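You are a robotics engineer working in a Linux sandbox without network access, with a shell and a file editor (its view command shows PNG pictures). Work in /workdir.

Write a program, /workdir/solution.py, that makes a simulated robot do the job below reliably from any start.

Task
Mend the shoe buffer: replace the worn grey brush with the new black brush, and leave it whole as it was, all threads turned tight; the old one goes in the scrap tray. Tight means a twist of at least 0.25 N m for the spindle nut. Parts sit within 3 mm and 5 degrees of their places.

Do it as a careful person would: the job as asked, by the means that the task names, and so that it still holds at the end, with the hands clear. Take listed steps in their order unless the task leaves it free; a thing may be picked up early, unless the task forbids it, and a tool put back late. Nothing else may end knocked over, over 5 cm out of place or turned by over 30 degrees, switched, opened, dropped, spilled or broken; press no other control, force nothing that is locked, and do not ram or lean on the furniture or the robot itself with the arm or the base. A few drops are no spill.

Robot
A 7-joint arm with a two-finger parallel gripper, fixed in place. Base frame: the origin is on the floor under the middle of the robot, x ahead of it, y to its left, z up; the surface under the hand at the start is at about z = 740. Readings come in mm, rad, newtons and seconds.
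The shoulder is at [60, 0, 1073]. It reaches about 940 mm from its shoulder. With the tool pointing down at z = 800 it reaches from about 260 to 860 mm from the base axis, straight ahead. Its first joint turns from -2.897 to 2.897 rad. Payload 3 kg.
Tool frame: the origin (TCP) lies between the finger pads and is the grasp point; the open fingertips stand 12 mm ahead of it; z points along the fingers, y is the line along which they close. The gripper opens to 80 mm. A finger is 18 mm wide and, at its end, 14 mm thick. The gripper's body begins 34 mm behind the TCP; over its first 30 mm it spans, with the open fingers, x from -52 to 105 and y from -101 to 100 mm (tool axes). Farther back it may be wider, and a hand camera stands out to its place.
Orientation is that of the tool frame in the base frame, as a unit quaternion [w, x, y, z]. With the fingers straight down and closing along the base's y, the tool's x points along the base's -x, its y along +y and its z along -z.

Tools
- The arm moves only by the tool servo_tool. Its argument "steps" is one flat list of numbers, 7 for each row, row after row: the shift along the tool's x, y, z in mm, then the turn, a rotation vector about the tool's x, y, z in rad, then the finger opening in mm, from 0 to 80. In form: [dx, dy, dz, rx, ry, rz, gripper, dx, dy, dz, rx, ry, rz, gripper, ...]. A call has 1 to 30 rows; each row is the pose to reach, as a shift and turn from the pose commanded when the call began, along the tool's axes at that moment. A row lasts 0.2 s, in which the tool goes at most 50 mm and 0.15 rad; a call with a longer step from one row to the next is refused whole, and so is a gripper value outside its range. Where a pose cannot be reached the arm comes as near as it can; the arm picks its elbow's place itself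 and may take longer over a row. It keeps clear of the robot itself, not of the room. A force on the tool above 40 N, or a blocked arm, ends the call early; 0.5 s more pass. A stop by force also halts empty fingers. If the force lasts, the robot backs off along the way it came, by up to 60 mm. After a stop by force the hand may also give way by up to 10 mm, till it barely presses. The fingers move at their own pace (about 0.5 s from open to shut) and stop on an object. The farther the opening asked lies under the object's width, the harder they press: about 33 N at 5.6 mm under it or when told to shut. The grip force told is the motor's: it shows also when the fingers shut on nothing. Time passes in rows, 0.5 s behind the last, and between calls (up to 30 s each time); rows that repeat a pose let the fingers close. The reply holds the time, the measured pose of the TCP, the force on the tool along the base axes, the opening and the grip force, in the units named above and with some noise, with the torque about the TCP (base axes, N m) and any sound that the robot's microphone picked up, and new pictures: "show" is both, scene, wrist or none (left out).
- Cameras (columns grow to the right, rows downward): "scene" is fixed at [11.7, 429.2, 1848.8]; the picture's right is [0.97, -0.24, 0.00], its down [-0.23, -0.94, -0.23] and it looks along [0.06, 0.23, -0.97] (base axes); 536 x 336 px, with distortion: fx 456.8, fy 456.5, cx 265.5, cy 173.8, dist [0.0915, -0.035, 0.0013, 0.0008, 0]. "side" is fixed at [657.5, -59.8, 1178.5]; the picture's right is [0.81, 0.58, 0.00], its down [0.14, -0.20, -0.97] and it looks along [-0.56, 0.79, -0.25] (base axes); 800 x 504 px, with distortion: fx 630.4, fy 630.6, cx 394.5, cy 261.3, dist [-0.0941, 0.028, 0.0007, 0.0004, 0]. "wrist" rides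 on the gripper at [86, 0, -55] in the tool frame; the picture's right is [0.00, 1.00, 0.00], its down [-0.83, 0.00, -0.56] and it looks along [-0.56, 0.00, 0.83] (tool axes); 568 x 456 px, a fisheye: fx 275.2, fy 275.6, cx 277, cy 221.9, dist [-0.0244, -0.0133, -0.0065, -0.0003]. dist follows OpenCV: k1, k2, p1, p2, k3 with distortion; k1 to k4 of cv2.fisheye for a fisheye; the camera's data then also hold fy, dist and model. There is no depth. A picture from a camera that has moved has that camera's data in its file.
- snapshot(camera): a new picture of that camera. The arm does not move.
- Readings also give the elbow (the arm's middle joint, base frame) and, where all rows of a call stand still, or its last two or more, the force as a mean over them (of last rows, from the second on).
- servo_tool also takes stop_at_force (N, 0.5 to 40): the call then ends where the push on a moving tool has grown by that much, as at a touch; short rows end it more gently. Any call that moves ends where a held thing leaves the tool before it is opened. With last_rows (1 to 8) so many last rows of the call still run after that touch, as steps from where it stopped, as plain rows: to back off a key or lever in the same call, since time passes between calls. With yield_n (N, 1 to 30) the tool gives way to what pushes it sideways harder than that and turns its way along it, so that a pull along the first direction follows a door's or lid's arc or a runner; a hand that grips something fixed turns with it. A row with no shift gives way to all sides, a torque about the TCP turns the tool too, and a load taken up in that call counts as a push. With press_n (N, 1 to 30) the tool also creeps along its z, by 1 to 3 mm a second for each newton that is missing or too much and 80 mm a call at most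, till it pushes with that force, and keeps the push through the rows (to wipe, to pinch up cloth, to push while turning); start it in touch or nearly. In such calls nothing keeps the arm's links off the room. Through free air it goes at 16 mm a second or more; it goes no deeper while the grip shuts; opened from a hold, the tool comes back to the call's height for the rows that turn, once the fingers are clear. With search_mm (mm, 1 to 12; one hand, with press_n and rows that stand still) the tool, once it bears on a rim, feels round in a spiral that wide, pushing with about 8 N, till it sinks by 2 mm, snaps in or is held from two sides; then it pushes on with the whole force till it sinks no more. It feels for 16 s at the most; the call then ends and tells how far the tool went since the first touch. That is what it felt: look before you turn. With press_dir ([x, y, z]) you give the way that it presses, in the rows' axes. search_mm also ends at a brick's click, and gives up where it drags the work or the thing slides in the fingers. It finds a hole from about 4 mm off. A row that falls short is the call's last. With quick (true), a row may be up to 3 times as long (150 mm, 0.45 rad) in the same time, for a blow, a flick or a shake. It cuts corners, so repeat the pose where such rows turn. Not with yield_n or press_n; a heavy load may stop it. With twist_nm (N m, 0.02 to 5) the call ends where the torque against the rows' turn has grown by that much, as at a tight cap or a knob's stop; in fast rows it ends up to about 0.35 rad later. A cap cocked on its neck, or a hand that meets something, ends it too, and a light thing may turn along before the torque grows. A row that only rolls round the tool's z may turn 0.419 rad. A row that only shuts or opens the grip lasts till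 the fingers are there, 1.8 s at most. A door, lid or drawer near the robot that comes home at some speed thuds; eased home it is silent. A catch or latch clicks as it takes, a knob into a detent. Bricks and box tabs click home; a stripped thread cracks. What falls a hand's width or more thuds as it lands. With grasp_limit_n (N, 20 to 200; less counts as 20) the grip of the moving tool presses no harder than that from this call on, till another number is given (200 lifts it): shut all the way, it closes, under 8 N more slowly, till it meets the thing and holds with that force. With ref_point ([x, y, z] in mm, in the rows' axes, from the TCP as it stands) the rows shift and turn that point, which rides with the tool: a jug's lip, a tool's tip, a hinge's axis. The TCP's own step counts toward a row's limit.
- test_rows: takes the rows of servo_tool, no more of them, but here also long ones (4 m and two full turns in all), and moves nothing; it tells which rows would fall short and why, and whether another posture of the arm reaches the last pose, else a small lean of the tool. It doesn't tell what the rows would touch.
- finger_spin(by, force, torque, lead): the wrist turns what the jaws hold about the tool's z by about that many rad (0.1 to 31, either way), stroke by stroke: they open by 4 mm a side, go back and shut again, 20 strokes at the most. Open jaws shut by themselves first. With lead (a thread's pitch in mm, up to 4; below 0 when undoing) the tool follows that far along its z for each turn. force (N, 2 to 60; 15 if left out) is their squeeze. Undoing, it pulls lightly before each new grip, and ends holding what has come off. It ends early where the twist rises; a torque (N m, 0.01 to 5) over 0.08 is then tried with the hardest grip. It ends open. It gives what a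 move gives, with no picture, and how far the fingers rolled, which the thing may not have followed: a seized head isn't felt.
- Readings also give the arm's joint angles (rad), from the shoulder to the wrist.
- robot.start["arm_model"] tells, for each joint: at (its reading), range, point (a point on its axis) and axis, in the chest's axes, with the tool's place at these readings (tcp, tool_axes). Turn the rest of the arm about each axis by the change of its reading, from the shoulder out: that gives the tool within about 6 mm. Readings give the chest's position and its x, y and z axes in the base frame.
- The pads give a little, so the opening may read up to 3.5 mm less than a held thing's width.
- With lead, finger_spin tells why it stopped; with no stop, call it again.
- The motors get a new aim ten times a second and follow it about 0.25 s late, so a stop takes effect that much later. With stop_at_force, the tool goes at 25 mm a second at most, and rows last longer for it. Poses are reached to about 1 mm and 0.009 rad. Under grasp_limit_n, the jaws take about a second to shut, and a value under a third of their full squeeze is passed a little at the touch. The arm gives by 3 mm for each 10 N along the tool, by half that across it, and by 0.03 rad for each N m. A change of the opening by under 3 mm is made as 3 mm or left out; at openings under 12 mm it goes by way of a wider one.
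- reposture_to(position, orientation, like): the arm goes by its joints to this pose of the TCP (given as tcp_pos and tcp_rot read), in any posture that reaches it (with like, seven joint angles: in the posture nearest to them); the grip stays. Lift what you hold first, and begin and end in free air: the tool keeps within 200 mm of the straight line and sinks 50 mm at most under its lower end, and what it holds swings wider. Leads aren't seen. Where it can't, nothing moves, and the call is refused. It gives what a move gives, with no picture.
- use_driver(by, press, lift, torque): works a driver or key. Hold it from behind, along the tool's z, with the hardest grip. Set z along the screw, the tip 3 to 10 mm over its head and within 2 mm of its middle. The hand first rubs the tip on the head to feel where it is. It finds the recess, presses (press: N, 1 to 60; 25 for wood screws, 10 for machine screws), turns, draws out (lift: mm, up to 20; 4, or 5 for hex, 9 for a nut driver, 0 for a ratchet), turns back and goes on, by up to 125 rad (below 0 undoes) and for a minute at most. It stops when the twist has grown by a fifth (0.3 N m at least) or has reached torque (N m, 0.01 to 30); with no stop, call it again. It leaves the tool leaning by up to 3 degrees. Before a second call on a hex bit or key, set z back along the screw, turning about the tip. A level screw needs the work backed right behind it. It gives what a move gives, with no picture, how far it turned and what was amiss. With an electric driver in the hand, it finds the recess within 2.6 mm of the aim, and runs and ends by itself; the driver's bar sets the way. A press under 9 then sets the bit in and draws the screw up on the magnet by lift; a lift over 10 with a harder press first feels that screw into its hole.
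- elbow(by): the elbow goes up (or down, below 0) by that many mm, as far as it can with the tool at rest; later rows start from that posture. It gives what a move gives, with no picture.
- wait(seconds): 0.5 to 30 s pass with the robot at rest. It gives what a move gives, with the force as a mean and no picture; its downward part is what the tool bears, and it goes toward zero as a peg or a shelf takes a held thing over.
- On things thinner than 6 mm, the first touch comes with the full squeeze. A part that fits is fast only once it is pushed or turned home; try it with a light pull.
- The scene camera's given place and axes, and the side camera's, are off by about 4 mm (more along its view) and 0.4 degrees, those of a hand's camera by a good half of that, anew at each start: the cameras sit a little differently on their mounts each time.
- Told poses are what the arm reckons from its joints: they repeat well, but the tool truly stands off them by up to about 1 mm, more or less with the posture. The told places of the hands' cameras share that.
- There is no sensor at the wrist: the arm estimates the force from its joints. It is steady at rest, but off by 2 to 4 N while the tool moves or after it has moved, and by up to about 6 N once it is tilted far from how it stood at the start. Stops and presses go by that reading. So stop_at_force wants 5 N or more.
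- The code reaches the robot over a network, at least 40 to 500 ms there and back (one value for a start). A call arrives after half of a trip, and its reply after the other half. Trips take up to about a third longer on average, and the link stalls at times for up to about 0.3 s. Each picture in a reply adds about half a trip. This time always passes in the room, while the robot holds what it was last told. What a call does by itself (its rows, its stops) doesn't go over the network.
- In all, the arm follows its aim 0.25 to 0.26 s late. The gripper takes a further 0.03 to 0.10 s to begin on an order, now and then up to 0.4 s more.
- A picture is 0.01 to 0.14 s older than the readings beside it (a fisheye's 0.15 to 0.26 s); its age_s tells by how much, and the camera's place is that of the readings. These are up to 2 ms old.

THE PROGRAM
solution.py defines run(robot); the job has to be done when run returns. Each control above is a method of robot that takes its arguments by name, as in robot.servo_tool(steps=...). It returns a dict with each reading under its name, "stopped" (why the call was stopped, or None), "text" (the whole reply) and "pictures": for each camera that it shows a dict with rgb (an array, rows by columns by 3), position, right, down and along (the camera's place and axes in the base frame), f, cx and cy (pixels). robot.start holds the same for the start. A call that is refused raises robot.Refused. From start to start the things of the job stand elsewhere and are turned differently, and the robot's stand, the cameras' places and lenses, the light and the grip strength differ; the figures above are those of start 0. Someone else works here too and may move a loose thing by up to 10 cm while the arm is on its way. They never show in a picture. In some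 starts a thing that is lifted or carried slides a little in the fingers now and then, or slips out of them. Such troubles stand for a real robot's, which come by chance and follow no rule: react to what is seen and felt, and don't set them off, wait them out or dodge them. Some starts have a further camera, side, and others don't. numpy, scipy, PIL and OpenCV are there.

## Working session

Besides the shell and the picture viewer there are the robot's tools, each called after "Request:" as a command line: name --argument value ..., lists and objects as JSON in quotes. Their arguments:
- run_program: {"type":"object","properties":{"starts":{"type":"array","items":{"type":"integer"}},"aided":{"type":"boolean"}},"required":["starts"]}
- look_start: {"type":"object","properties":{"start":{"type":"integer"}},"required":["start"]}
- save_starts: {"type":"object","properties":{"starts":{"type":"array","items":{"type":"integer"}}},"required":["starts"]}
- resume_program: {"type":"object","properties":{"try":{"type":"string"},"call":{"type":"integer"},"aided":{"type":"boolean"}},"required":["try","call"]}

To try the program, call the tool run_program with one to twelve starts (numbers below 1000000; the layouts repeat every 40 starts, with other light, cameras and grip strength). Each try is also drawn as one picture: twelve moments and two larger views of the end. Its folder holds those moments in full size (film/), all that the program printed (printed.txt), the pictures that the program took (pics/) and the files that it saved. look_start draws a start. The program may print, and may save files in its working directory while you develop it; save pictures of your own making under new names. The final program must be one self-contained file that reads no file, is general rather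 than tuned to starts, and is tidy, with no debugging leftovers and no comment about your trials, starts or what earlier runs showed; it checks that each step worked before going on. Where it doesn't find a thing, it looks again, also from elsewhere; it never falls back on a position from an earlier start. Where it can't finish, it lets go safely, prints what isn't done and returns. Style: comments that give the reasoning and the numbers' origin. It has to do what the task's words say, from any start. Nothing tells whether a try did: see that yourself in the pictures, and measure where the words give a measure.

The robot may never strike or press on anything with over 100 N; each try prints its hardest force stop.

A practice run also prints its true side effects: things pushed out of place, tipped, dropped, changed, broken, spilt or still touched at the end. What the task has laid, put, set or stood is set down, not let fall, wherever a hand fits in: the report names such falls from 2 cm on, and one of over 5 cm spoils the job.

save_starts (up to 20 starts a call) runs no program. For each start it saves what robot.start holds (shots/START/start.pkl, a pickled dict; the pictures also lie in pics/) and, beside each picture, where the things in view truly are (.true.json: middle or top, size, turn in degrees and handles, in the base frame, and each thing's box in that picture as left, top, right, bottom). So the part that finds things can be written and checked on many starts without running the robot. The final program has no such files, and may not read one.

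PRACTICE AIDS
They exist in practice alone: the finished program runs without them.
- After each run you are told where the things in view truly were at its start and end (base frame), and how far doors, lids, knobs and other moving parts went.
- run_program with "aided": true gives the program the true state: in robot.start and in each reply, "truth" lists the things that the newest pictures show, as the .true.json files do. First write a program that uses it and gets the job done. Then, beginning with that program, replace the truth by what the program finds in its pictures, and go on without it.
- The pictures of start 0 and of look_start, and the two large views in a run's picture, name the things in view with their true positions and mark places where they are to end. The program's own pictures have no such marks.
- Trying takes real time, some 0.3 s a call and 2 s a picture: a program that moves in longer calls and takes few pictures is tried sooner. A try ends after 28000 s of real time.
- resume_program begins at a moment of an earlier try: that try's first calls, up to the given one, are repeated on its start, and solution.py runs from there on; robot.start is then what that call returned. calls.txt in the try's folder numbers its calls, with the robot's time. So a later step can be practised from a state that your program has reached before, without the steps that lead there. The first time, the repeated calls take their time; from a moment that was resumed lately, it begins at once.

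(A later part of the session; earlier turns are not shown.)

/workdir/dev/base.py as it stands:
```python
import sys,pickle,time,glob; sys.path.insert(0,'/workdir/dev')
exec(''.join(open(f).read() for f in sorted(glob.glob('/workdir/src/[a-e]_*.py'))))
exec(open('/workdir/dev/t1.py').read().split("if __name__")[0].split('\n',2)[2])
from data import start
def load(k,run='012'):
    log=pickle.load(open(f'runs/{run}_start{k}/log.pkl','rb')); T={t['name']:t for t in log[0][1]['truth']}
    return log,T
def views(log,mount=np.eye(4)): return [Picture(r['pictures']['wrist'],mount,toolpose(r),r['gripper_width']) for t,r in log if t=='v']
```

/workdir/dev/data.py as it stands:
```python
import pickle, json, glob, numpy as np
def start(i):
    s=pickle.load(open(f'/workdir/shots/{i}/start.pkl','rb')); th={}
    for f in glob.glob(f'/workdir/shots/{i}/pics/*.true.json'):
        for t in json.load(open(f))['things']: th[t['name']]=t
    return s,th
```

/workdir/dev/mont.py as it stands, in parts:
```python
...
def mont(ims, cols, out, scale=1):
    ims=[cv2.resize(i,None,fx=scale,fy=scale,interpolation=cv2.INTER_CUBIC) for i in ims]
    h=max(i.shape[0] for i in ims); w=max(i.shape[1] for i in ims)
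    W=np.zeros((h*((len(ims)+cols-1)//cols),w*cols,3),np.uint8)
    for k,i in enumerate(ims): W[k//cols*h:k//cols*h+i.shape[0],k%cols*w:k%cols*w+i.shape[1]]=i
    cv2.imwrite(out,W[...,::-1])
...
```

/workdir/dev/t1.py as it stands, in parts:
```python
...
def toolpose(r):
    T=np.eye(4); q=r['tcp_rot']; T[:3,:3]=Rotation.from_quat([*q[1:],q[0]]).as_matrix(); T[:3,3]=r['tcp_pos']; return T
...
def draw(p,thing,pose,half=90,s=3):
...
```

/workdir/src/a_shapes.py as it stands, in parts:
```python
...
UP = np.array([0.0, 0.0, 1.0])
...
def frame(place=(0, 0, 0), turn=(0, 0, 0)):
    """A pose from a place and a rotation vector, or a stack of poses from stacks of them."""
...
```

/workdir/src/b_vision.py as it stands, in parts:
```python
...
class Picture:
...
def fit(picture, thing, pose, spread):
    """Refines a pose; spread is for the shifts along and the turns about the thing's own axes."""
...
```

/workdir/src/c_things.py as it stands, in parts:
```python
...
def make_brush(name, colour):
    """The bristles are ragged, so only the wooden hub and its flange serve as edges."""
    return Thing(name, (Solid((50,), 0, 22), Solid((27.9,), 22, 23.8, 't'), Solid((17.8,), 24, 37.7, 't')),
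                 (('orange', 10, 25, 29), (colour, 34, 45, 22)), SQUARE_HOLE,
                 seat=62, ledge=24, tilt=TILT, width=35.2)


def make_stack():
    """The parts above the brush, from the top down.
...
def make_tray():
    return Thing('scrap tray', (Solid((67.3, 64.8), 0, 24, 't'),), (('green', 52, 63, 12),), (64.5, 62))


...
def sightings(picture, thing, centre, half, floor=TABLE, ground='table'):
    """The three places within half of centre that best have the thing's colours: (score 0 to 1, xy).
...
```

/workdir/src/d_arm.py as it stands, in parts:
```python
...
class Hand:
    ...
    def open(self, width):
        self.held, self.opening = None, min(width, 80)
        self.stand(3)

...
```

```bash
cd /workdir; cut -c1-210 runs/013_start0/trace.txt | head -260
```

```text
       plan 2 feasible 1 best 0.14 0.1s
  1   4.3 survey.find_buffer.look_at.go.travel [  62.1  601.6 1060.2] az -90 t 0.2 F [ 0.8 -0.2 -1.5] w 80.0 |  
  2   5.1 survey.find_buffer.look_at.look [  62.1  601.6 1060.1] az -90 t 0.2 F [ 1.5 -0.5 -0.8] w 80.0 |  
  3   8.8 survey.travel [ 71.9 692.8 945.5] az 179 t -0.2 F [0.8 1.3 0.6] w 80.0 |  
  4   9.6 survey.look [ 71.8 692.9 945.9] az 179 t -0.2 F [0.7 1.3 0.6] w 80.0 |  
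  5  13.3 survey.travel [ 70.6 692.  944.6] az -91 t 0.4 F [ 0.7  0.1 -0.9] w 80.0 |  
  6  14.1 survey.look [ 70.4 692.  944.4] az -91 t 0.4 F [ 0.7  0.1 -1. ] w 80.0 |  
  7  17.7 survey.travel [ 70.8 692.  944.9] az -1 t 0.1 F [ 1.5  0.9 -0.5] w 80.0 |  
  8  18.5 survey.look [ 70.7 692.1 945.1] az -1 t 0.2 F [ 1.5  0.9 -0.5] w 80.0 |  
  9  22.1 survey.travel [ 71.8 691.4 945. ] az 89 t -0.0 F [ 1.4  0.7 -0.6] w 80.0 |  
 10  22.9 survey.look [ 71.7 691.5 945.1] az 89 t -0.0 F [ 1.4  0.7 -0.6] w 80.0 |  
       calibrate [ 71.3 690.4 740. ] yaw 0.2 [-1.1  1.  -2.7] share 0.83 err [ 1.3  0.4 -0. ] yaw 0.2 true tilt 0
       locate black brush [272.3 791.5 740.1] lean 0.0 share 0.94 err [1.3 1.5 0.1] yaw -4.3 true tilt 0
       locate scrap tray [260.  617.2 740. ] lean 0.0 share 0.69 err [-0.   2.2  0. ] yaw 1.0 true tilt 0
       plan 48 feasible 23 best 0.01 0.3s
 11  27.7 take.approach.travel [ 71.6 690.7 946.4] az 90 t -0.1 F [ 1.3  1.2 -0.8] w 80.0 |  
 12  28.4 take.approach.relocate.look.look [ 71.5 690.6 946.3] az 90 t -0.1 F [ 1.3  1.1 -0.8] w 80.0 |  
       locate_on_spindle spindle nut [ 71.3 690.4 895.5] lean 0.0 share 0.80 err [ 1.3  0.4 -0.5] yaw 5.3 true tilt 0
 13  29.8 take.approach.close_in.travel [ 70.4 690.6 954.1] az 90 t -0.1 F [ 1.1 -0.5 -1.8] w 80.0 |  
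 14  30.5 take.approach.close_in.relocate.look.look [ 70.4 690.6 954. ] az 90 t -0.1 F [ 1.1 -0.4 -1.9] w 80.0 |  
       locate_on_spindle spindle nut [ 71.2 690.4 895.6] lean 0.0 share 0.84 err [ 1.2  0.4 -0.4] yaw -1.8 true tilt 0
 15  33.5 take.approach.close_in.feel [ 71.6 689.9 910.1] az 90 t 0.0 F [1.7 0.6 0.9] w 80.0 |  
 16  34.5 take.approach.close_in.settle.travel [ 71.9 690.7 909.1] az 90 t -0.1 F [ 0.9 -0.3 -0.3] w 80.0 |  
 17  35.5 take.approach.close_in.settle.travel [ 70.7 690.2 909.4] az 90 t -0.0 F [ 0.8  0.5 -0.6] w 80.0 |  
 18  36.4 take.approach.close_in.settle.travel [ 70.7 690.2 909.4] az 90 t 0.0 F [0.6 0.5 0.3] w 80.0 |  
 19  37.4 take.approach.close_in.settle.travel [ 71.8 691.1 910.5] az 90 t -0.0 F [0.7 1.1 0.2] w 80.0 |  
 20  98.9 take.unscrew.spin [ 70.2 689.8 913.2] az 131 t 0.1 F [ 1.2  0.8 -0.4] w 57.2 |  fingers rolled: -13.265 strokes: 5
 21 100.3 take.unscrew.close_in.travel [ 71.  691.1 954.6] az 131 t 0.1 F [ 0.3  0.  -2.3] w 57.2 |  
 22 101.1 take.unscrew.close_in.relocate.look.look [ 71.1 691.  954.4] az 131 t 0.1 F [ 0.3  0.  -2.4] w 57.2 |  
       locate_on_spindle spindle nut [ 70.5 691.5 899.7] lean 0.0 share 0.77 err [0.5 1.5 1.7] yaw -33.2 true tilt 0
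 23 103.9 take.unscrew.close_in.feel [ 70.6 691.2 913.6] az 131 t 0.1 F [ 0.5  0.9 -0.3] w 57.2 |  
 24 104.9 take.unscrew.close_in.settle.travel [ 70.5 691.1 913.7] az 131 t -0.4 F [ 1.1  0.1 -1.2] w 57.2 |  
 25 105.9 take.unscrew.close_in.settle.travel [ 70.5 691.2 913.8] az 131 t 0.1 F [ 1.   0.9 -0.7] w 57.2 |  
 26 179.2 take.unscrew.spin [ 70.4 689.9 916.1] az 121 t 0.1 F [-0.5  1.5 -0.8] w 57.2 |  fingers rolled: -15.533 strokes: 6
 27 180.6 take.unscrew.close_in.travel [ 71.1 691.6 959.4] az 121 t 0.1 F [ 0.8  1.  -1.2] w 57.2 |  
 28 181.4 take.unscrew.close_in.relocate.look.look [ 71.  691.5 959.2] az 121 t 0.1 F [ 0.8  0.9 -1.2] w 57.2 |  
       locate_on_spindle spindle nut [ 71.1 691.2 902.1] lean 0.0 share 0.82 err [1.1 1.2 0.1] yaw -34.7 true tilt 0
 29 184.2 take.unscrew.close_in.feel [ 70.6 691.2 915.6] az 121 t 0.1 F [0.2 0.3 0.2] w 57.2 |  
 30 185.2 take.unscrew.close_in.settle.travel [ 70.9 691.2 915.9] az 121 t -0.4 F [ 1.2 -0.4 -0.1] w 57.2 |  
 31 186.2 take.unscrew.close_in.settle.travel [ 71.8 691.  916. ] az 121 t 0.1 F [0.1 0.7 0.2] w 57.2 |  
 32 187.2 take.unscrew.close_in.settle.travel [ 70.7 691.1 917. ] az 121 t 0.1 F [ 1.1  0.  -0.2] w 57.2 |  
 33 231.5 take.unscrew.spin [ 71.1 688.9 924. ] az 122 t -0.1 F [ 0.6  1.  -1.6] w 37.2 | it has come off its thread and is still held fingers rolled: -9.425 strokes: 4 stopped: it has come off its thread and i
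 34 232.9 take.unscrew.shut [ 71.1 688.9 923.9] az 122 t -0.1 F [ 0.6  1.  -1.6] w 37.2 |  
 35 234.1 take.rise.travel [ 71.1 688.5 947.1] az 122 t -0.1 F [ 1.3  0.6 -2.8] w 37.2 |  
 36 234.8 measure_grip.look.look [ 71.1 688.6 947. ] az 122 t -0.1 F [ 1.3  0.7 -2.8] w 37.2 |  
       locate_held spindle nut [ 72.5 688.8 931.3] lean 0.2 share 0.74 in tool [-0.6  1.2 15.7] err [ 1.5 -0.2 -0.7] yaw -13.0 true tilt 0
       plan 384 feasible 167 best 1.22 1.2s
 37 239.3 park.carry.travel [ 70.3 480.9 947.4] az 106 t 0.1 F [ 0.1  0.1 -0.6] w 37.2 |  
 38 241.7 park.set_down.travel [ 69.8 480.7 800.7] az 106 t 0.3 F [0.9 0.5 0. ] w 37.2 |  
 39 242.5 park.set_down.measure_grip.look.look [ 69.7 480.7 800.5] az 106 t 0.3 F [ 1.   0.6 -0.2] w 37.2 |  
       locate black brush None
       locate_held spindle nut [ 71.1 481.  785.1] lean 0.2 share 0.80 in tool [-0.2  1.4 15.4] err [ 2.1 -0.  -0.9] yaw 13.7 true tilt 1
 40 246.2 park.set_down.feel [ 69.9 480.4 755.4] az 106 t -0.2 F [0.8 1.  1.4] w 37.2 |  
 41 247.6 park.set_down.open [ 70.2 480.3 754.5] az 106 t -0.2 F [ 0.  -0.3 -0.2] w 70.2 |  
 42 251.6 park.set_down.rise.travel [ 70.6 479.5 945.1] az 106 t -0.2 F [ 0.2 -0.1 -0.7] w 70.2 |  
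 43 252.3 park.relocate.look.look [ 70.5 479.6 945.1] az 106 t -0.2 F [ 0.1  0.  -0.8] w 70.2 |  
       locate black brush None
       locate spindle nut [ 70.5 480.8 740. ] lean 0.0 share 0.91 err [ 0.5 -0.2 -0. ] yaw -23.7 true tilt 0
       plan 48 feasible 23 best 0.17 0.3s
 44 255.7 take.approach.travel [ 71.3 690.3 945.7] az 105 t 0.3 F [-1.7  0.5 -1. ] w 70.2 |  
 45 256.5 take.approach.relocate.look.look [ 71.4 690.  945.7] az 105 t 0.3 F [-1.7  0.5 -1. ] w 70.2 |  
       locate_on_spindle clamp plate [ 71.2 690.4 886.1] lean 0.0 share 0.81 err [1.2 0.4 0.1] yaw 0.7 true tilt 0
 46 257.9 take.approach.close_in.travel [ 70.5 691.  945.5] az 105 t -0.1 F [ 1.2 -0.7 -0.2] w 70.2 |  
 47 258.6 take.approach.close_in.relocate.look.look [ 70.6 691.1 945.5] az 105 t -0.1 F [ 1.2 -0.7 -0.1] w 70.2 |  
       locate_on_spindle clamp plate [ 71.2 690.3 886.3] lean 0.0 share 0.84 err [1.2 0.3 0.3] yaw 0.4 true tilt 0
 48 261.8 take.approach.close_in.feel [ 71.8 690.3 899.8] az 105 t -0.1 F [0.1 0.8 0.3] w 70.2 |  
 49 262.8 take.approach.close_in.settle.travel [ 70.8 690.5 899.7] az 105 t -0.1 F [ 1.3  1.5 -0.5] w 70.2 |  
 50 264.5 take.shut [ 70.7 690.1 899.5] az 105 t 0.2 F [ 0.7 -0.5 -1.1] w 44.5 |  
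 51 266.1 take.rise.travel [ 71.  690.3 945. ] az 105 t 0.2 F [ 0.4  0.5 -1.9] w 44.5 |  
 52 266.9 measure_grip.look.look [ 70.9 690.3 944.8] az 105 t 0.2 F [ 0.3  0.5 -2. ] w 44.5 |  
       locate spindle nut None
       locate_held clamp plate [ 71.8 690.7 931.9] lean 0.0 share 0.84 in tool [ 0.1  1.  12.9] err [0.8 0.7 0.9] yaw -0.1 true tilt 0
       plan 384 feasible 177 best 0.39 1.5s
 53 272.2 park.carry.travel [-139.8  659.3  945. ] az 105 t 0.1 F [ 0.  -0.1 -1. ] w 44.5 |  
 54 274.8 park.set_down.travel [-139.1  660.2  797.6] az 105 t 0.2 F [ 0.3  1.2 -0.6] w 44.5 |  
 55 275.7 park.set_down.measure_grip.look.look [-139.3  660.2  797.4] az 105 t 0.1 F [ 0.3  0.9 -0.6] w 44.5 |  
       locate scrap tray None
       locate spindle nut None
       locate black brush None
       locate_held clamp plate [-138.4  660.5  784.8] lean 1.0 share 0.90 in tool [ 0.   0.9 12.6] err [0.7 0.6 0.8] yaw -0.6 true tilt 0
 56 279.8 park.set_down.feel [-140.1  660.4  753.3] az 105 t 0.9 F [ 1.1 -0.9  1.6] w 44.5 |  
 57 281.2 park.set_down.open [-139.6  660.5  753. ] az 105 t 0.7 F [2.4 0.1 3.1] w 69.2 |  
 58 285.2 park.set_down.rise.travel [-139.7  659.1  944.2] az 105 t 0.8 F [ 0.9  0.  -1.7] w 69.5 |  
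 59 285.9 park.relocate.look.look [-139.8  659.1  944. ] az 105 t 0.8 F [ 0.9  0.  -1.8] w 69.5 |  
       locate scrap tray None
       locate spindle nut None
       locate clamp plate [-139.1  659.9  740. ] lean 0.0 share 0.89 err [ 0.9 -0.1 -0. ] yaw 0.2 true tilt 0
       plan 48 feasible 23 best 0.06 0.3s
 60 289.5 take.approach.travel [ 71.4 690.7 962.9] az 90 t 0.0 F [-0.2  1.2 -0.4] w 69.5 |  
 61 290.3 take.approach.relocate.look.look [ 71.  690.8 963.1] az 90 t -0.0 F [-0.2  1.1 -0.4] w 69.5 |  
       locate_on_spindle polishing disc None
  SETBACK the polishing disc is not where it was
       plan 2 feasible 1 best 0.31 0.1s
 62 296.4 search.go.travel [ 71.1 690.4 973.3] az -65 t -0.2 F [ 1.   0.5 -1.2] w 69.5 |  
 63 298.0 search.go.travel [ 71.4 690.7 975.3] az -91 t -0.1 F [ 0.8 -0.1 -2.3] w 69.5 |  
 64 298.8 search.look [ 71.5 690.7 975.2] az -91 t -0.1 F [ 0.9  0.  -2.2] w 69.5 |  
       locate_on_spindle polishing disc [ 71.6 690.5 856.2] lean 0.0 share 0.78 err [0.6 0.5 0.2] yaw 6.9 true tilt 0
       plan 48 feasible 23 best 0.02 0.3s
 65 300.6 take.approach.travel [ 71.7 691.  962.6] az -90 t -0.1 F [ 0.6  0.1 -0.4] w 69.5 |  
 66 301.4 take.approach.relocate.look.look [ 71.7 691.  962.8] az -90 t -0.1 F [ 0.6  0.  -0.3] w 69.5 |  
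       locate spindle nut None
       locate_on_spindle polishing disc [ 71.5 690.5 856.4] lean 0.0 share 0.77 err [0.5 0.5 0.4] yaw -0.6 true tilt 0
 67 303.0 take.approach.close_in.settle.travel [ 71.2 689.6 962.8] az -90 t 0.1 F [ 1.   1.1 -0.7] w 69.5 |  
 68 304.0 take.approach.close_in.settle.travel [ 71.7 690.6 963. ] az -90 t -0.1 F [ 0.4  1.  -0.2] w 69.5 |  
 69 305.4 take.approach.close_in.travel [ 71.9 690.4 932.7] az -90 t 0.3 F [ 0.6  0.8 -0.8] w 69.5 |  
 70 306.1 take.approach.close_in.relocate.look.look [ 71.9 690.5 932.9] az -90 t 0.3 F [ 0.6  0.7 -0.8] w 69.5 |  
       locate spindle nut None
       locate_on_spindle polishing disc [ 71.5 690.5 856. ] lean 0.1 share 0.77 err [0.5 0.5 0. ] yaw 0.9 true tilt 0
 71 309.5 take.approach.close_in.feel [ 71.  691.  887.8] az -90 t -0.1 F [ 0.1  1.3 -0.6] w 69.5 |  
 72 310.5 take.approach.close_in.settle.travel [ 71.9 690.7 887.8] az -90 t -0.1 F [-0.3  0.  -0.3] w 69.5 |  
 73 312.3 take.shut [ 70.9 690.4 887.8] az -90 t -0.2 F [-2.1  1.3  0.4] w 34.8 |  
 74 314.5 take.rise.travel [ 71.9 690.1 963.4] az -90 t -0.2 F [-0.3  0.7 -1.8] w 34.8 |  
 75 315.2 measure_grip.look.look [ 71.8 690.1 963.2] az -90 t -0.2 F [-0.4  0.7 -1.8] w 34.8 |  
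       locate spindle nut None
       locate_held polishing disc [ 72.4 690.4 931.8] lean 0.1 share 0.81 in tool [-0.1 -0.7 31.4] err [ 1.4  0.3 -0.2] yaw -0.4 true tilt 0
       plan 384 feasible 168 best 0.13 1.3s
 76 320.7 park.carry.travel [-109.8  540.7  963.2] az -89 t 0.1 F [ 0.3  0.4 -1.3] w 34.8 |  
 77 323.1 park.set_down.travel [-108.9  540.5  816.5] az -90 t -0.2 F [0.9 0.2 0. ] w 34.5 |  
 78 323.9 park.set_down.measure_grip.look.look [-108.8  540.6  816.7] az -90 t -0.2 F [0.9 0.1 0. ] w 34.5 |  
       locate clamp plate None
       locate black brush None
       locate_held polishing disc [-108.1  540.6  785.7] lean 0.2 share 0.83 in tool [ 0.2 -0.6 31. ] err [0.8 0.5 0.7] yaw 0.5 true tilt 0
 79 328.4 park.set_down.feel [-109.2  540.8  771.6] az -90 t -0.4 F [0.3 1.2 3.2] w 34.8 |  
 80 329.8 park.set_down.open [-109.6  539.9  770.2] az -90 t -0.3 F [0.4 0.5 1.2] w 69.8 |  
 81 333.6 park.set_down.rise.travel [-109.1  540.7  944.8] az -90 t -0.3 F [-0.2  0.8 -2. ] w 69.8 |  
 82 334.4 park.relocate.look.look [-109.2  540.7  944.6] az -90 t -0.3 F [-0.1  0.9 -2.1] w 69.8 |  
       locate polishing disc [-109.5  541.   740.1] lean 0.0 share 0.89 err [1.5 1.  0.1] yaw -1.3 true tilt 0
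       plan 48 feasible 17 best 0.18 0.3s
 83 339.5 take.approach.travel [ 74.7 690.2 948. ] az 180 t 45.1 F [-0.3 -0.1  0.4] w 69.8 |  
 84 340.3 take.approach.relocate.look.look [ 74.6 690.2 948. ] az 180 t 45.2 F [-0.3  0.2  0.2] w 69.8 |  
       locate scrap tray None
       locate polishing disc None
       locate black brush None
       locate_on_spindle spindle spacer [ 71.5 690.6 844.6] lean 0.0 share 0.81 err [0.5 0.6 4.6] yaw -25.5 true tilt 0
 85 342.0 take.approach.close_in.settle.travel [ 73.4 690.2 947.9] az 180 t 45.2 F [ 0.1  1.3 -0.1] w 69.8 |  
 86 343.0 take.approach.close_in.settle.travel [ 74.7 690.9 948.1] az 180 t 45.0 F [-0.5  0.   0.2] w 69.8 |  
 87 343.9 take.approach.close_in.settle.travel [ 73.3 690.3 948.1] az -180 t 44.5 F [0.5 0.5 0.3] w 69.8 |  
 88 344.9 take.approach.close_in.settle.travel [ 73.7 690.8 947.8] az 180 t 45.1 F [0.3 0.1 0. ] w 69.8 |  
 89 346.3 take.approach.close_in.travel [ 75.  690.5 905.7] az 180 t 45.0 F [0.6 0.7 0.2] w 69.8 |  
 90 347.1 take.approach.close_in.relocate.look.look [ 74.9 690.5 905.9] az 180 t 45.0 F [0.6 0.7 0.2] w 69.8 |  
       locate scrap tray None
       locate polishing disc None
       locate black brush None
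       locate_on_spindle spindle spacer [ 71.7 690.9 843.6] lean 0.0 share 0.81 err [0.7 0.9 3.6] yaw -5.9 true tilt 0
 91 350.6 take.approach.close_in.feel [ 73.6 690.8 860. ] az -180 t 45.1 F [0.5 0.5 0.6] w 69.8 |  
 92 351.6 take.approach.close_in.settle.travel [ 74.4 691.2 859.8] az 180 t 45.0 F [ 0.4  0.5 -0.3] w 69.8 |  
 93 353.2 take.shut [ 74.7 690.2 859.9] az 180 t 45.2 F [-0.8 -3.7 -0.2] w 30.5 |  
 94 355.6 take.rise.travel [ 73.7 690.7 948.5] az 180 t 45.0 F [ 0.5  1.4 -1.3] w 30.5 |  
 95 356.4 measure_grip.look.look [ 73.7 690.7 948.4] az 180 t 45.0 F [ 0.4  1.4 -1.4] w 30.5 |  
       locate scrap tray None
       locate polishing disc None
       locate black brush None
       locate_held spindle spacer [ 70.9 691.6 929.2] lean 0.2 share 0.88 in tool [-11.6   1.   15.6] err [1.8 0.7 1.2] yaw -0.7 true tilt 0
       plan 384 feasible 87 best 0.12 0.9s
 96 362.0 park.carry.travel [-315.6  601.3  949.8] az -150 t 45.1 F [ 0.5  0.1 -1.7] w 30.5 |  
 97 364.4 park.set_down.travel [-316.1  601.6  804.1] az -149 t 45.1 F [ 0.8  0.5 -0.3] w 30.5 |  
 98 365.2 park.set_down.measure_grip.look.look [-316.   601.7  804.3] az -149 t 45.1 F [ 0.7  0.5 -0.3] w 30.5 |  
       locate scrap tray None
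       locate spindle nut None
       locate clamp plate None
       locate polishing disc None
       locate black brush None
       locate_held spindle spacer [-318.1  600.5  785.3] lean 0.2 share 0.86 in tool [-11.7   0.2  15.1] err [1.9 0.6 1.3] yaw -0.4 true tilt 0
 99 369.5 park.set_down.feel [-316.3  602.2  759.8] az -149 t 45.2 F [ 1.6 -0.1  3.8] w 30.5 |  
100 371.3 park.set_down.open [-316.2  602.3  759.8] az -149 t 45.2 F [ 1.1  0.4 -0.4] w 69.5 |  
101 375.3 park.set_down.rise.travel [-316.8  601.5  943.3] az -149 t 45.1 F [ 0.8  0.6 -1.5] w 69.5 |  
102 376.1 park.relocate.look.look [-316.7  601.5  943.2] az -149 t 45.2 F [ 0.9  0.6 -1.4] w 69.5 |  
       locate scrap tray None
       locate spindle nut None
       locate clamp plate None
       locate polishing disc None
       locate black brush None
       locate spindle spacer [-318.2  601.5  740. ] lean 0.0 share 0.91 err [1.8 1.5 0. ] yaw 1.0 true tilt 0
       plan 48 feasible 7 best 0.10 0.2s
103 380.6 take.approach.travel [ 74.3 691.1 972. ] az 180 t 45.2 F [-0.6  0.9 -1.2] w 69.5 |  
104 381.4 take.approach.relocate.look.look [ 74.2 691.1 972. ] az -180 t 45.0 F [-0.6  0.9 -1.2] w 69.5 |  
       locate scrap tray None
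       locate polishing disc None
       locate black brush None
       locate_on_spindle worn grey brush [ 71.5 690.5 802.6] lean 0.0 share 0.62 err [1.5 0.5 0.6] yaw -42.3 true tilt 0
105 383.3 take.approach.close_in.settle.travel [ 74.2 691.1 972. ] az -180 t 45.0 F [-0.6  1.  -1.1] w 69.5 |  
106 384.3 take.approach.close_in.settle.travel [ 73.9 690.  971.8] az -180 t 45.3 F [0.  1.6 0.5] w 69.5 |  
107 385.2 take.approach.close_in.settle.travel [ 73.3 690.8 972.3] az 180 t 44.7 F [0.8 0.6 1.1] w 69.5 |  
108 386.2 take.approach.close_in.settle.travel [ 74.5 690.7 972.2] az -180 t 45.2 F [ 0.6 -0.5 -0.6] w 69.5 |  
109 388.2 take.approach.close_in.travel [ 74.  690.1 888. ] az -180 t 44.8 F [ 1.9  0.5 -1. ] w 69.5 |  
110 389.0 take.approach.close_in.relocate.look.look [ 73.8 690.1 888. ] az -180 t 44.8 F [ 1.8  0.5 -0.8] w 69.5 |  
       locate scrap tray None
       locate polishing disc None
       locate black brush None
       locate_on_spindle worn grey brush [ 71.5 690.4 803.2] lean 0.0 share 0.71 err [1.5 0.4 1.2] yaw -2.8 true tilt 0
111 392.4 take.approach.close_in.feel [ 74.4 690.2 843.5] az 180 t 44.8 F [-0.2  0.   0.2] w 69.5 |  
112 393.5 take.approach.close_in.settle.travel [ 73.7 690.6 843.3] az -180 t 45.3 F [0.4 0.9 0.9] w 69.5 |  
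113 395.1 take.shut [ 73.7 690.3 843. ] az -180 t 45.3 F [0.1 1.6 0.6] w 35.0 |  
114 398.1 take.rise.travel [ 73.6 690.  972.7] az -180 t 45.3 F [ 0.3  1.  -1. ] w 35.0 |  
115 398.9 measure_grip.look.look [ 73.7 690.  972.4] az -180 t 45.3 F [ 0.3  0.8 -0.9] w 35.0 |  
       locate scrap tray None
       locate polishing disc None
       locate black brush None
       locate_held worn grey brush [ 71.7 690.7 932.2] lean 0.0 share 0.94 in tool [-27.1   0.7  29.7] err [1.7 0.7 1.2] yaw 0.1 true tilt 0
       plan 48 feasible 12 best 2.24 0.3s
116 402.6 scrap.carry.travel [261.8 616.2 972.6] az 165 t 45.4 F [-1.4  0.7 -0.4] w 35.0 |  
117 405.0 scrap.set_down.travel [262.  616.3 828.4] az 165 t 45.3 F [ 0.7  1.5 -1.6] w 35.0 |  
118 405.8 scrap.set_down.measure_grip.look.look [261.9 616.3 828.6] az 165 t 45.3 F [ 0.7  1.5 -1.6] w 35.0 |  
       locate clamp plate None
       locate polishing disc None
       locate spindle spacer None
       locate_held worn grey brush [260.  617.8 788. ] lean 0.0 share 0.96 in tool [-27.3   1.   30.1] err [1.  0.8 1. ] yaw -0.0 true tilt 0
119 410.1 scrap.set_down.feel [261.9 615.9 785.1] az 165 t 45.4 F [-0.2  0.   4.3] w 35.0 |  
120 411.9 scrap.set_down.open [262.  615.9 785.1] az 165 t 45.5 F [0.2 0.8 0.3] w 70.0 |  
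121 415.5 scrap.set_down.rise.travel [261.5 615.5 942.9] az 165 t 45.5 F [ 0.   1.4 -0.3] w 70.0 |  
122 416.3 scrap.look [261.5 615.5 942.8] az 165 t 45.5 F [ 0.   1.3 -0.2] w 70.0 |  
       locate scrap tray [261.7 614.8 740.3] lean 0.0 share 0.59 err [ 1.7 -0.2  0.3] yaw -0.1 true tilt 0
       locate worn grey brush [260.4 617.2 744. ] lean 0.0 share 0.91 err [ 1.4  0.2 -0. ] yaw -0.7 true tilt 0
       plan 384 feasible 4 best 0.37 0.8s
123 420.0 take.approach.travel [273.6 789.8 972.7] az 135 t 45.0 F [-0.3  1.3  0.3] w 70.0 |  
124 420.8 take.approach.relocate.look.look [273.8 789.8 972.8] az 135 t 45.0 F [-0.4  1.2  0.3] w 70.0 |  
       locate polishing disc None
       locate spindle spacer None
       locate black brush [272.9 790.5 740.1] lean 0.0 share 0.96 err [1.9 0.5 0.1] yaw 0.8 true tilt 0
125 422.4 take.approach.close_in.settle.travel [274.6 788.6 972.9] az 135 t 45.0 F [0.6 1.6 0.7] w 70.0 |  
126 425.2 take.approach.close_in.travel [274.9 789.2 825.4] az 135 t 45.0 F [ 0.6  0.7 -1.1] w 70.0 |  
127 426.0 take.approach.close_in.relocate.look.look [275.  789.2 825.4] az 135 t 45.0 F [ 0.5  0.7 -1.1] w 70.0 |  
       locate scrap tray None
       locate spindle nut None
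       locate clamp plate None
       locate polishing disc None
       locate spindle spacer None
       locate black brush [272.8 790.7 740.4] lean 0.0 share 0.95 err [1.8 0.7 0.4] yaw 0.4 true tilt 0
128 429.6 take.approach.close_in.feel [275.1 788.6 780.9] az 135 t 45.0 F [-0.8  0.8  1.3] w 70.0 |  
129 430.6 take.approach.close_in.settle.travel [274.3 788.8 781.2] az 135 t 45.0 F [-0.5  1.5  1.4] w 70.0 |  
130 432.4 take.shut [274.3 788.8 781.2] az 135 t 45.0 F [-0.2  1.3  1. ] w 35.0 |  
131 436.4 take.rise.travel [273.6 788.9 972.4] az 135 t 45.1 F [ 0.1  0.7 -1.5] w 35.0 |  
132 437.2 measure_grip.look.look [273.6 788.9 972.2] az 135 t 45.1 F [ 0.2  0.7 -1.5] w 35.0 |  
       locate scrap tray None
       locate polishing disc None
       locate_held black brush [272.4 791.6 932.6] lean 0.1 share 0.95 in tool [-26.1   1.   29.9] err [1.3 0.6 1.6] yaw 0.7 true tilt 0
       plan 8 feasible 1 best 0.19 0.1s
133 440.9 mount.carry.travel [ 73.7 688.1 971.9] az 147 t 44.8 F [-0.4  0.7 -0.2] w 35.0 |  
134 441.6 mount.measure_grip.look.look [ 73.9 688.1 971.5] az 147 t 44.8 F [-0.4  0.7 -0.3] w 35.0 |  
       locate scrap tray None
       locate spindle nut None
       locate polishing disc None
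       locate_held black brush [ 72.4 690.3 931.6] lean 0.3 share 0.98 in tool [-26.4   1.2  30. ] err [1.4 0.4 0.6] yaw 0.2 true tilt 0
135 444.0 mount.slide_on.settle.travel [ 72.3 687.7 955.9] az 147 t 44.9 F [-0.7  1.4 -0.3] w 35.0 |  
136 444.9 mount.slide_on.settle.travel [ 73.  688.3 956.3] az 147 t 45.2 F [-0.3  1.1 -0.7] w 35.0 |  
137 448.7 mount.slide_on.feel [ 72.8 687.9 926. ] az 147 t 45.3 F [-0.1  0.9  0.1] w 35.0 |  
138 453.1 mount.slide_on.feel [ 72.8 688.2 843.3] az 147 t 45.0 F [-0.5  2.2  4.2] w 35.0 |  
139 454.9 mount.open [ 72.8 688.2 843.3] az 147 t 45.0 F [-1.   2.5  1. ] w 70.0 |  
140 457.5 mount.rise.travel [ 73.2 687.7 943.1] az 147 t 45.0 F [0.7 1.3 0.1] w 70.0 |  
141 458.3 mount.relocate.look.look [ 73.2 687.7 943. ] az 147 t 45.0 F [0.7 1.3 0.1] w 70.0 |  
       locate scrap tray None
       locate spindle nut None
       locate polishing disc None
       locate_on_spindle black brush [ 71.6 690.2 804.1] lean 0.0 share 0.69 err [1.6 0.2 2.1] yaw -19.6 true tilt 0
       plan 384 feasible 7 best 0.29 1.0s
142 463.4 take.approach.travel [-316.3  602.8  947.2] az -165 t 45.1 F [ 0.6  0.9 -1.4] w 70.0 |  
143 464.2 take.approach.relocate.look.look [-316.4  602.7  947.3] az -165 t 45.1 F [ 0.5  0.8 -1.4] w 70.0 |  
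       locate scrap tray None
       locate spindle nut None
       locate clamp plate None
```

```bash
cd /workdir; cut -c1-210 runs/013_start0/trace.txt | grep -v 'locate [a-z ]* None' | sed -n '/^142 /,/^185 /p'; tail -3 runs/013_start0/trace.txt
```

```text
142 463.4 take.approach.travel [-316.3  602.8  947.2] az -165 t 45.1 F [ 0.6  0.9 -1.4] w 70.0 |  
143 464.2 take.approach.relocate.look.look [-316.4  602.7  947.3] az -165 t 45.1 F [ 0.5  0.8 -1.4] w 70.0 |  
       locate spindle spacer [-317.8  601.   740. ] lean 0.0 share 1.00 err [ 2.2  1.  -0. ] yaw -0.1 true tilt 0
144 465.8 take.approach.close_in.settle.travel [-315.2  602.5  947.4] az -165 t 44.9 F [ 1.   2.1 -0.1] w 70.0 |  
145 466.8 take.approach.close_in.settle.travel [-315.4  601.6  947.5] az -165 t 45.1 F [ 0.   0.7 -0.3] w 70.0 |  
146 469.6 take.approach.close_in.travel [-314.9  601.2  801.3] az -165 t 44.9 F [ 0.3  0.9 -0.5] w 70.0 |  
147 470.3 take.approach.close_in.relocate.look.look [-314.8  601.2  801.5] az -165 t 44.9 F [ 0.4  0.9 -0.4] w 70.0 |  
       locate spindle spacer [-318.4  601.1  740.2] lean 0.0 share 1.00 err [1.6 1.1 0.2] yaw 0.2 true tilt 0
148 473.5 take.approach.close_in.feel [-315.8  602.1  756.5] az -165 t 44.9 F [ 0.6  1.5 -0.8] w 70.0 |  
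149 474.5 take.approach.close_in.settle.travel [-315.8  602.1  756.4] az -165 t 45.2 F [ 0.5  0.3 -0.8] w 70.0 |  
150 475.5 take.approach.close_in.settle.travel [-317.1  601.3  756.6] az -165 t 44.9 F [ 0.5  1.9 -0.7] w 70.0 |  
151 476.4 take.approach.close_in.settle.travel [-315.7  601.9  756.5] az -165 t 44.9 F [-0.3  3.  -1. ] w 70.0 |  
152 478.2 take.shut [-315.7  601.9  756.4] az -165 t 44.9 F [-0.3  0.2 -0.4] w 30.8 |  
153 482.2 take.rise.travel [-315.2  601.5  948.6] az -165 t 44.9 F [ 0.1  0.7 -0.9] w 30.8 |  
154 483.0 measure_grip.look.look [-315.2  601.5  948.4] az -165 t 44.9 F [ 0.   0.8 -0.8] w 30.8 |  
       locate_held spindle spacer [-318.   601.2  931.9] lean 0.0 share 0.94 in tool [-9.7  0.4 13.6] err [ 2.   1.2 -0.1] yaw -0.7 true tilt 0
       plan 8 feasible 1 best 0.09 0.1s
155 487.4 mount.carry.travel [ 73.8 688.4 949.2] az 165 t 45.0 F [-0.5  1.7 -1.4] w 30.8 |  
156 488.2 mount.measure_grip.look.look [ 73.5 688.4 949.2] az 165 t 45.0 F [-0.4  1.7 -1.4] w 30.8 |  
       locate_held spindle spacer [ 70.6 690.1 934. ] lean 0.1 share 0.95 in tool [-8.4  0.9 13.1] err [1.6 0.1 1. ] yaw -0.4 true tilt 0
157 490.2 mount.slide_on.settle.travel [ 74.5 687.6 931.3] az 165 t 45.0 F [-1.2  0.2  0.7] w 30.5 |  
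158 491.2 mount.slide_on.settle.travel [ 73.6 689.1 931.4] az 165 t 45.0 F [ 0.8  1.3 -0.8] w 30.5 |  
159 492.2 mount.slide_on.settle.travel [ 74.7 688.9 931.6] az 165 t 45.0 F [ 0.1  1.7 -1.5] w 30.5 |  
160 493.2 mount.slide_on.settle.travel [ 74.7 689.  930.3] az 165 t 45.0 F [ 0.4  1.3 -0.1] w 30.5 |  
161 496.9 mount.slide_on.feel [ 74.2 689.  902.3] az 165 t 45.0 F [0.6 1.2 1.5] w 30.5 |  
162 499.7 mount.slide_on.feel [ 74.2 689.3 856.6] az 165 t 44.5 F [0.  1.1 5. ] w 30.5 |  
163 501.5 mount.open [ 74.4 689.3 856.6] az 165 t 44.5 F [0.7 0.7 0.3] w 69.8 |  
164 503.9 mount.rise.travel [ 74.1 687.5 942.9] az 165 t 44.5 F [ 0.3  1.7 -0.3] w 69.8 |  
165 504.7 mount.relocate.look.look [ 74.  687.6 942.8] az 165 t 44.5 F [ 0.3  1.7 -0.3] w 69.8 |  
       locate_on_spindle spindle spacer [ 72.2 690.5 872.8] lean 0.0 share 0.54 err [ 2.2  0.5 32.8] yaw -0.3 true tilt 0
       plan 384 feasible 10 best 0.06 1.1s
166 507.8 take.approach.travel [ 74.2 690.1 948.6] az 165 t 44.9 F [ 0.2  0.7 -0.9] w 69.8 |  
167 508.5 take.approach.relocate.look.look [ 74.3 690.2 948.8] az 165 t 44.9 F [ 0.2  0.7 -0.8] w 69.8 |  
       locate_on_spindle spindle spacer [ 72.1 690.5 875.1] lean 0.0 share 0.66 err [ 2.1  0.5 35.1] yaw 0.6 true tilt 0
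168 510.1 take.approach.close_in.settle.travel [ 74.7 690.  948.7] az 165 t 45.0 F [ 0.1  1.3 -0.3] w 69.8 |  
169 511.0 take.approach.close_in.settle.travel [ 74.6 690.  948.4] az 165 t 45.1 F [-0.5  1.2 -0.3] w 69.8 |  
170 512.0 take.approach.close_in.travel [ 74.8 689.2 936.6] az 165 t 45.1 F [0.4 0.7 2.2] w 69.8 |  
171 512.8 take.approach.close_in.relocate.look.look [ 74.9 689.2 936.7] az 165 t 45.1 F [0.5 0.8 2.2] w 69.8 |  
       locate_on_spindle spindle spacer [ 72.2 690.5 873.7] lean 0.0 share 0.57 err [ 2.2  0.5 33.7] yaw -0.3 true tilt 0
172 516.1 take.approach.close_in.feel [ 74.1 689.7 890. ] az 165 t 45.1 F [0.2 0.9 0.9] w 69.8 |  
173 517.1 take.approach.close_in.settle.travel [ 74.2 689.8 890.2] az 165 t 45.1 F [0.2 0.9 0.9] w 69.8 |  
174 518.9 take.shut [ 74.1 688.8 890.2] az 165 t 45.0 F [-0.4 -1.1  1.2] w 14.0 |  
  SETBACK the fingers shut to 14.0 mm, which is not the spindle spacer
175 520.5 rise.open [ 74.6 690.2 889.8] az 165 t 44.9 F [-0.4  0.7 -0.6] w 69.5 |  
176 522.2 rise.travel [ 75.2 689.9 944.7] az 165 t 44.9 F [ 0.2  1.2 -1.2] w 69.5 |  
       plan 384 feasible 11 best 0.05 1.0s
177 524.7 take.approach.travel [ 74.3 690.4 948.4] az 165 t 45.0 F [ 0.5  0.9 -0.9] w 69.5 |  
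178 525.5 take.approach.relocate.look.look [ 74.3 690.3 948.5] az 165 t 45.0 F [ 0.5  0.9 -0.9] w 69.5 |  
       locate_on_spindle spindle spacer [ 72.1 690.3 874.5] lean 0.0 share 0.60 err [ 2.2  0.3 34.5] yaw -1.0 true tilt 0
179 527.0 take.approach.close_in.settle.travel [ 75.  689.1 948.7] az 165 t 44.9 F [-0.9  1.9 -0.6] w 69.5 |  
180 528.0 take.approach.close_in.settle.travel [ 74.  690.2 948.1] az 165 t 45.0 F [1.2 0.3 0.4] w 69.5 |  
181 529.0 take.approach.close_in.settle.travel [ 74.9 689.2 949.3] az 165 t 45.0 F [ 0.1  1.3 -1. ] w 69.5 |  
182 530.0 take.approach.close_in.settle.travel [ 73.9 689.8 948.3] az 165 t 45.0 F [ 0.7  1.1 -1.4] w 69.5 |  
183 531.0 take.approach.close_in.travel [ 75.4 689.6 935.6] az 165 t 45.0 F [-0.9  0.7 -0.2] w 69.5 |  
184 531.7 take.approach.close_in.relocate.look.look [ 75.2 689.6 935.6] az 165 t 45.0 F [-1.   0.8 -0.1] w 69.5 |  
       locate_on_spindle spindle spacer [ 72.2 690.5 872.8] lean 0.0 share 0.57 err [ 2.2  0.5 32.8] yaw -1.0 true tilt 0
185 535.0 take.approach.close_in.feel [ 74.5 689.6 888.9] az 165 t 45.0 F [0.  1.3 0.3] w 69.5 |  
341 773.6 withdraw.rise.travel [ 74.7 689.6 946.2] az 165 t 45.0 F [ 0.5  1.3 -2.3] w 69.8 |  
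342 775.0 withdraw.travel [  75.   689.2 1019.4] az 165 t 45.0 F [ 0.2  0.9 -0.7] w 69.8 |  
cpu 76 s
```

```bash
cd /workdir; cat >> dev/base.py <<'E'
class Run:
    def __init__(s,name):
        s.dir=glob.glob(f'/workdir/runs/{name}*')[0] if '_' not in name else f'/workdir/runs/{name}'; d=pickle.load(open(s.dir+'/log.pkl','rb')); s.start=d['start']; s.log={n:(w,r,j) for n,w,r,j in d['log']}
    def shot(s,n,cam='wrist'):
        r=s.start if n==0 else s.log[n][1]
        return dict(r['pictures'][cam],rgb=cv2.imread(f'{s.dir}/pics/{n:03d}_{cam}.png')[...,::-1].copy())
    def pic(s,n):
        w,r,j=s.log[n]
        if 'wrist' not in r['pictures']: return Picture(s.shot(n,'scene'))
        return Picture(s.shot(n),j['mount'],toolpose(r),r['gripper_width'])
    def truth(s,n,name): return next((t for t in s.log[n][1].get('truth',[]) if t['name']==name),None)
    def looks(s): return [n for n,(w,r,j) in s.log.items() if r['pictures']]
nut,plate,disc,spacer=make_stack(); worn=make_brush('worn grey brush','grey'); fresh=make_brush('black brush','black'); tray=make_tray()
THING={t.name:t for t in (nut,plate,disc,spacer,worn,fresh,tray)}
E
cat > /tmp/x.py <<'E'
exec(open('dev/base.py').read())
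R=Run('013_start0'); B=R.log[61][2]['base']; ims=[]
for n,th in ((61,disc),(64,disc),(84,spacer),(104,worn),(141,fresh),(165,spacer)):
    p=R.pic(n); P=B@frame(th.seat*UP); P,share=fit(p,th,P,(.5,.5,.3,.002,.002,.002))
    print(n,th.name,P[:3,3],share,sightings(p,th,P[:2,3],3,P[2,3],None)[0][0]); ims.append(draw(p,th,P,110,2))
mont(ims,3,'view/m.png')
E
python /tmp/x.py
```

```text
[ WARN:0@0.489] global loadsave.cpp:275 findDecoder imread_('/workdir/runs/013_start0/pics/061_wrist.png'): can't open/read file: check file path/integrity
Traceback (most recent call last):
  File "/tmp/x.py", line 4, in <module>
    p=R.pic(n); P=B@frame(th.seat*UP); P,share=fit(p,th,P,(.5,.5,.3,.002,.002,.002))
  File "<string>", line 18, in pic
  File "<string>", line 14, in shot
TypeError: 'NoneType' object is not subscriptable
```

View /workdir/view/m.png

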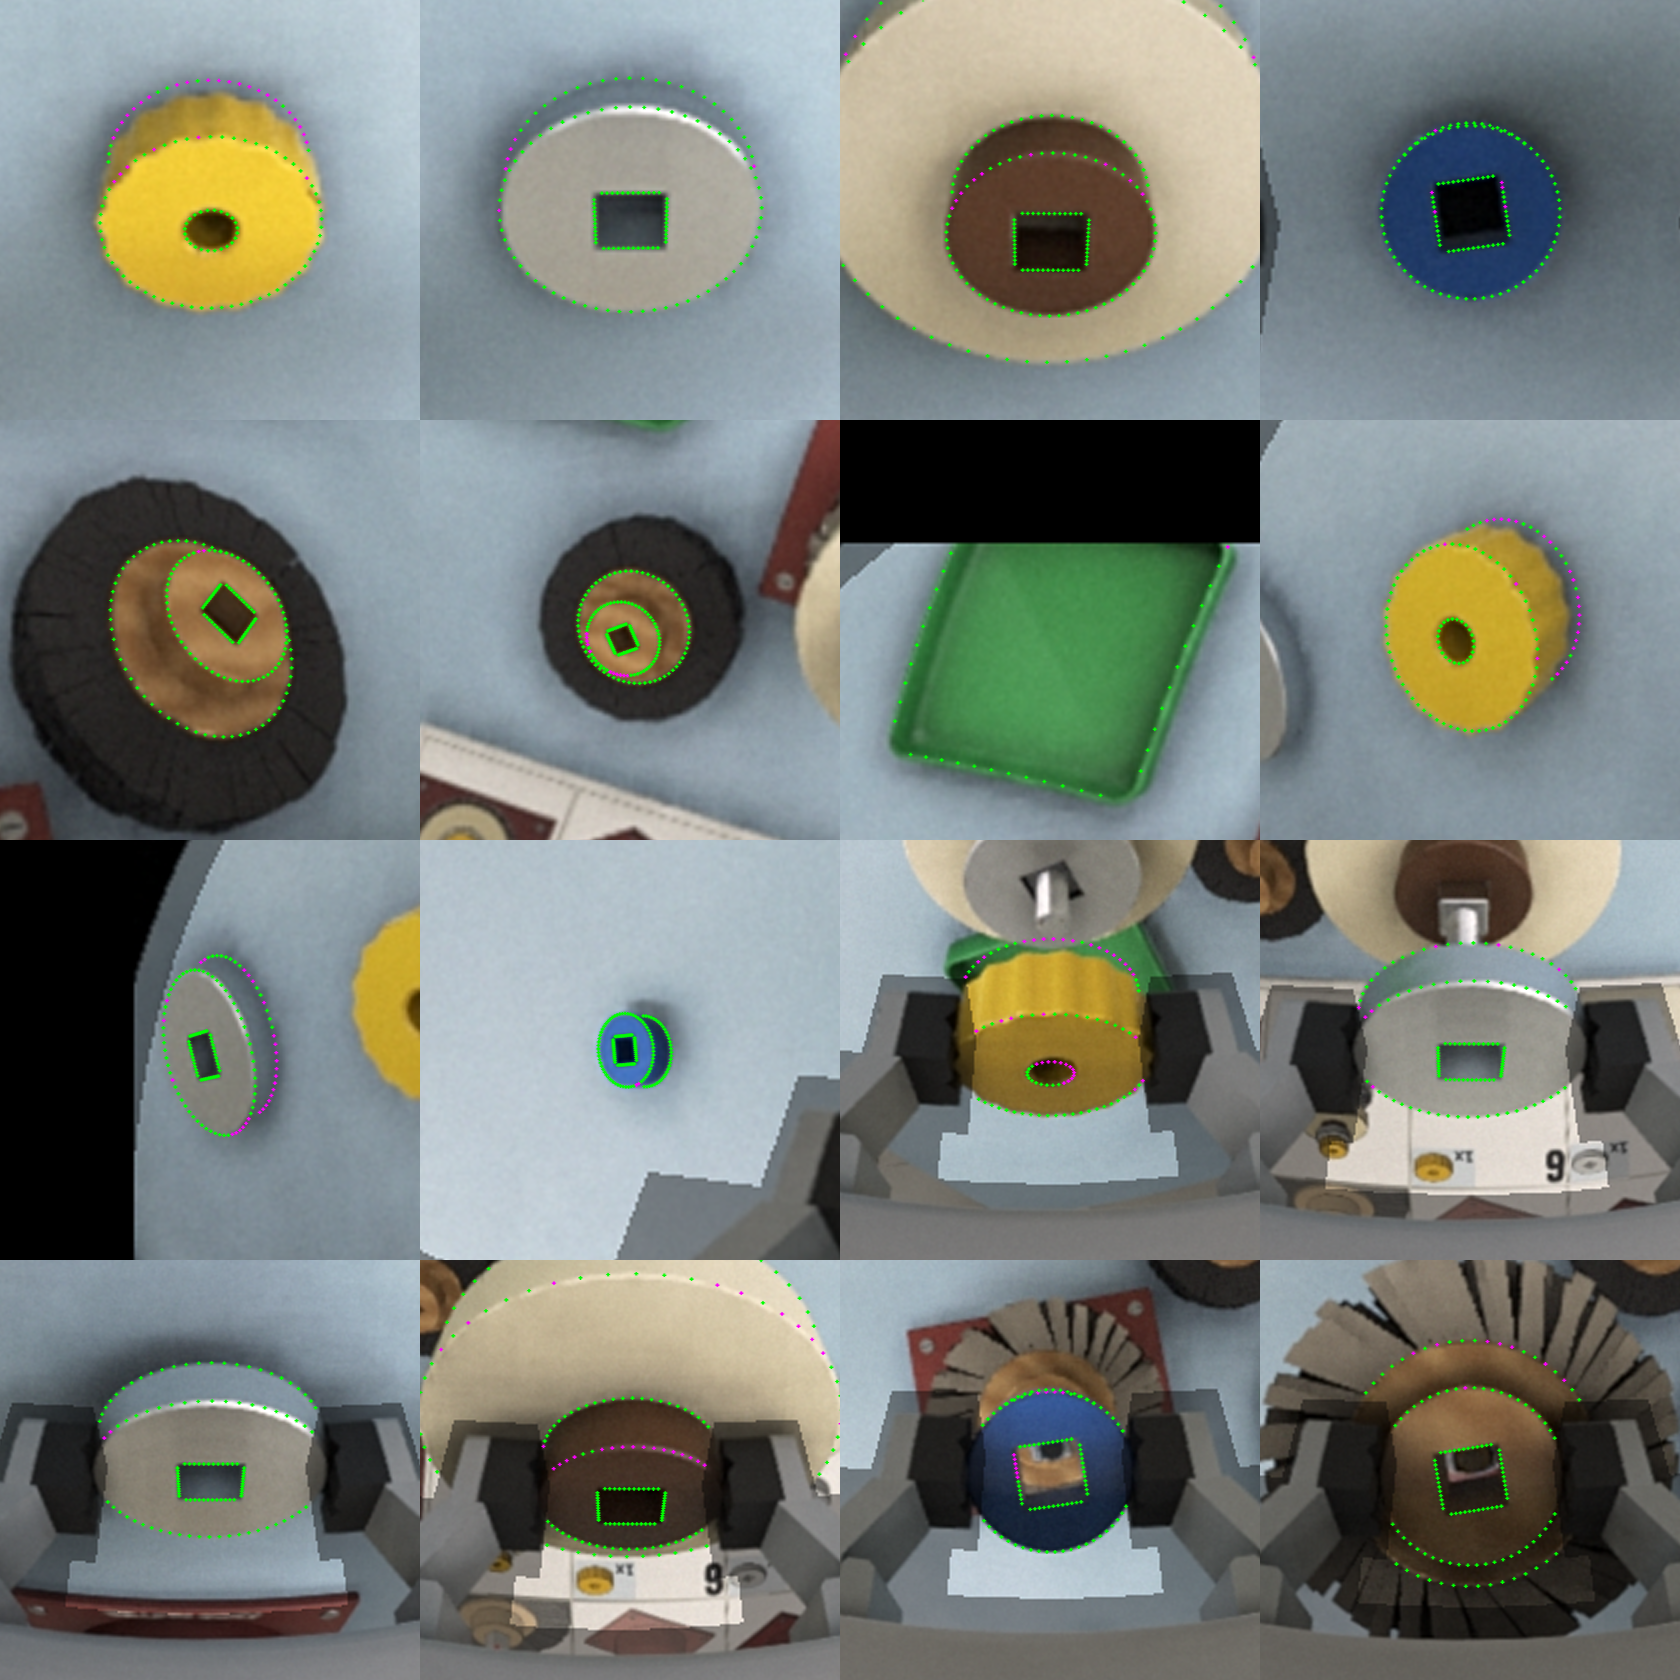

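```bash
cd /workdir; ls runs/013_start0 runs/013_start0/pics | grep -v json | tr '\n' ' '; grep -c 'look \[' runs/013_start0/trace.txt; du -sh runs/013_start0; head -c 600 runs/013_start0/pics/002_wrist.json
```

```text
runs/013_start0: calls.txt film film.png log.pkl pics printed.txt solution.py trace.txt  runs/013_start0/pics: 000_scene.png 000_side.png 000_wrist.png 002_wrist.png 005_wrist.png 008_wrist.png 010_wrist.png 013_wrist.png 016_wrist.png 018_wrist.png 028_wrist.png 036_wrist.png 045_wrist.png 048_wrist.png 053_wrist.png 055_wrist.png 057_wrist.png 063_wrist.png 066_wrist.png 071_wrist.png 073_wrist.png 077_wrist.png 079_wrist.png 083_wrist.png 089_wrist.png 093_wrist.png 097_wrist.png 099_wrist.png 106_wrist.png 111_wrist.png 115_wrist.png 119_wrist.png 121_wrist.png 128_wrist.png 133_wrist.png 137_wrist.png 141_wrist.png 143_wrist.png 147_wrist.png 152_wrist.png 154_wrist.png 162_wrist.png 164_wrist.png 168_wrist.png 176_wrist.png 178_wrist.png 188_wrist.png 190_wrist.png 194_wrist.png 201_wrist.png 208_wrist.png 215_wrist.png 218_wrist.png 229_wrist.png 232_wrist.png 239_wrist.png 242_wrist.png 252_wrist.png 258_wrist.png 265_wrist.png 269_wrist.png 278_wrist.png 281_wrist.png 291_wrist.png 294_wrist.png 301_wrist.png 304_wrist.png 312_wrist.png 315_wrist.png 322_wrist.png 328_wrist.png 338_wrist.png 341_wrist.png 351_wrist.png 354_wrist.png 361_wrist.png 367_wrist.png 74
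33M	runs/013_start0
{"position": [62.4, 517.0, 1114.4], "right": [-1.0, 0.0042, 0.001], "down": [0.0041, 0.8289, 0.5595], "along": [0.0016, 0.5595, -0.8289], "f": 275.2, "cx": 277.0, "cy": 221.9, "fy": 275.6, "dist": [-0.0244, -0.0133, -0.0065, -0.0003], "model": "fisheye", "age_s": 0.183}
```

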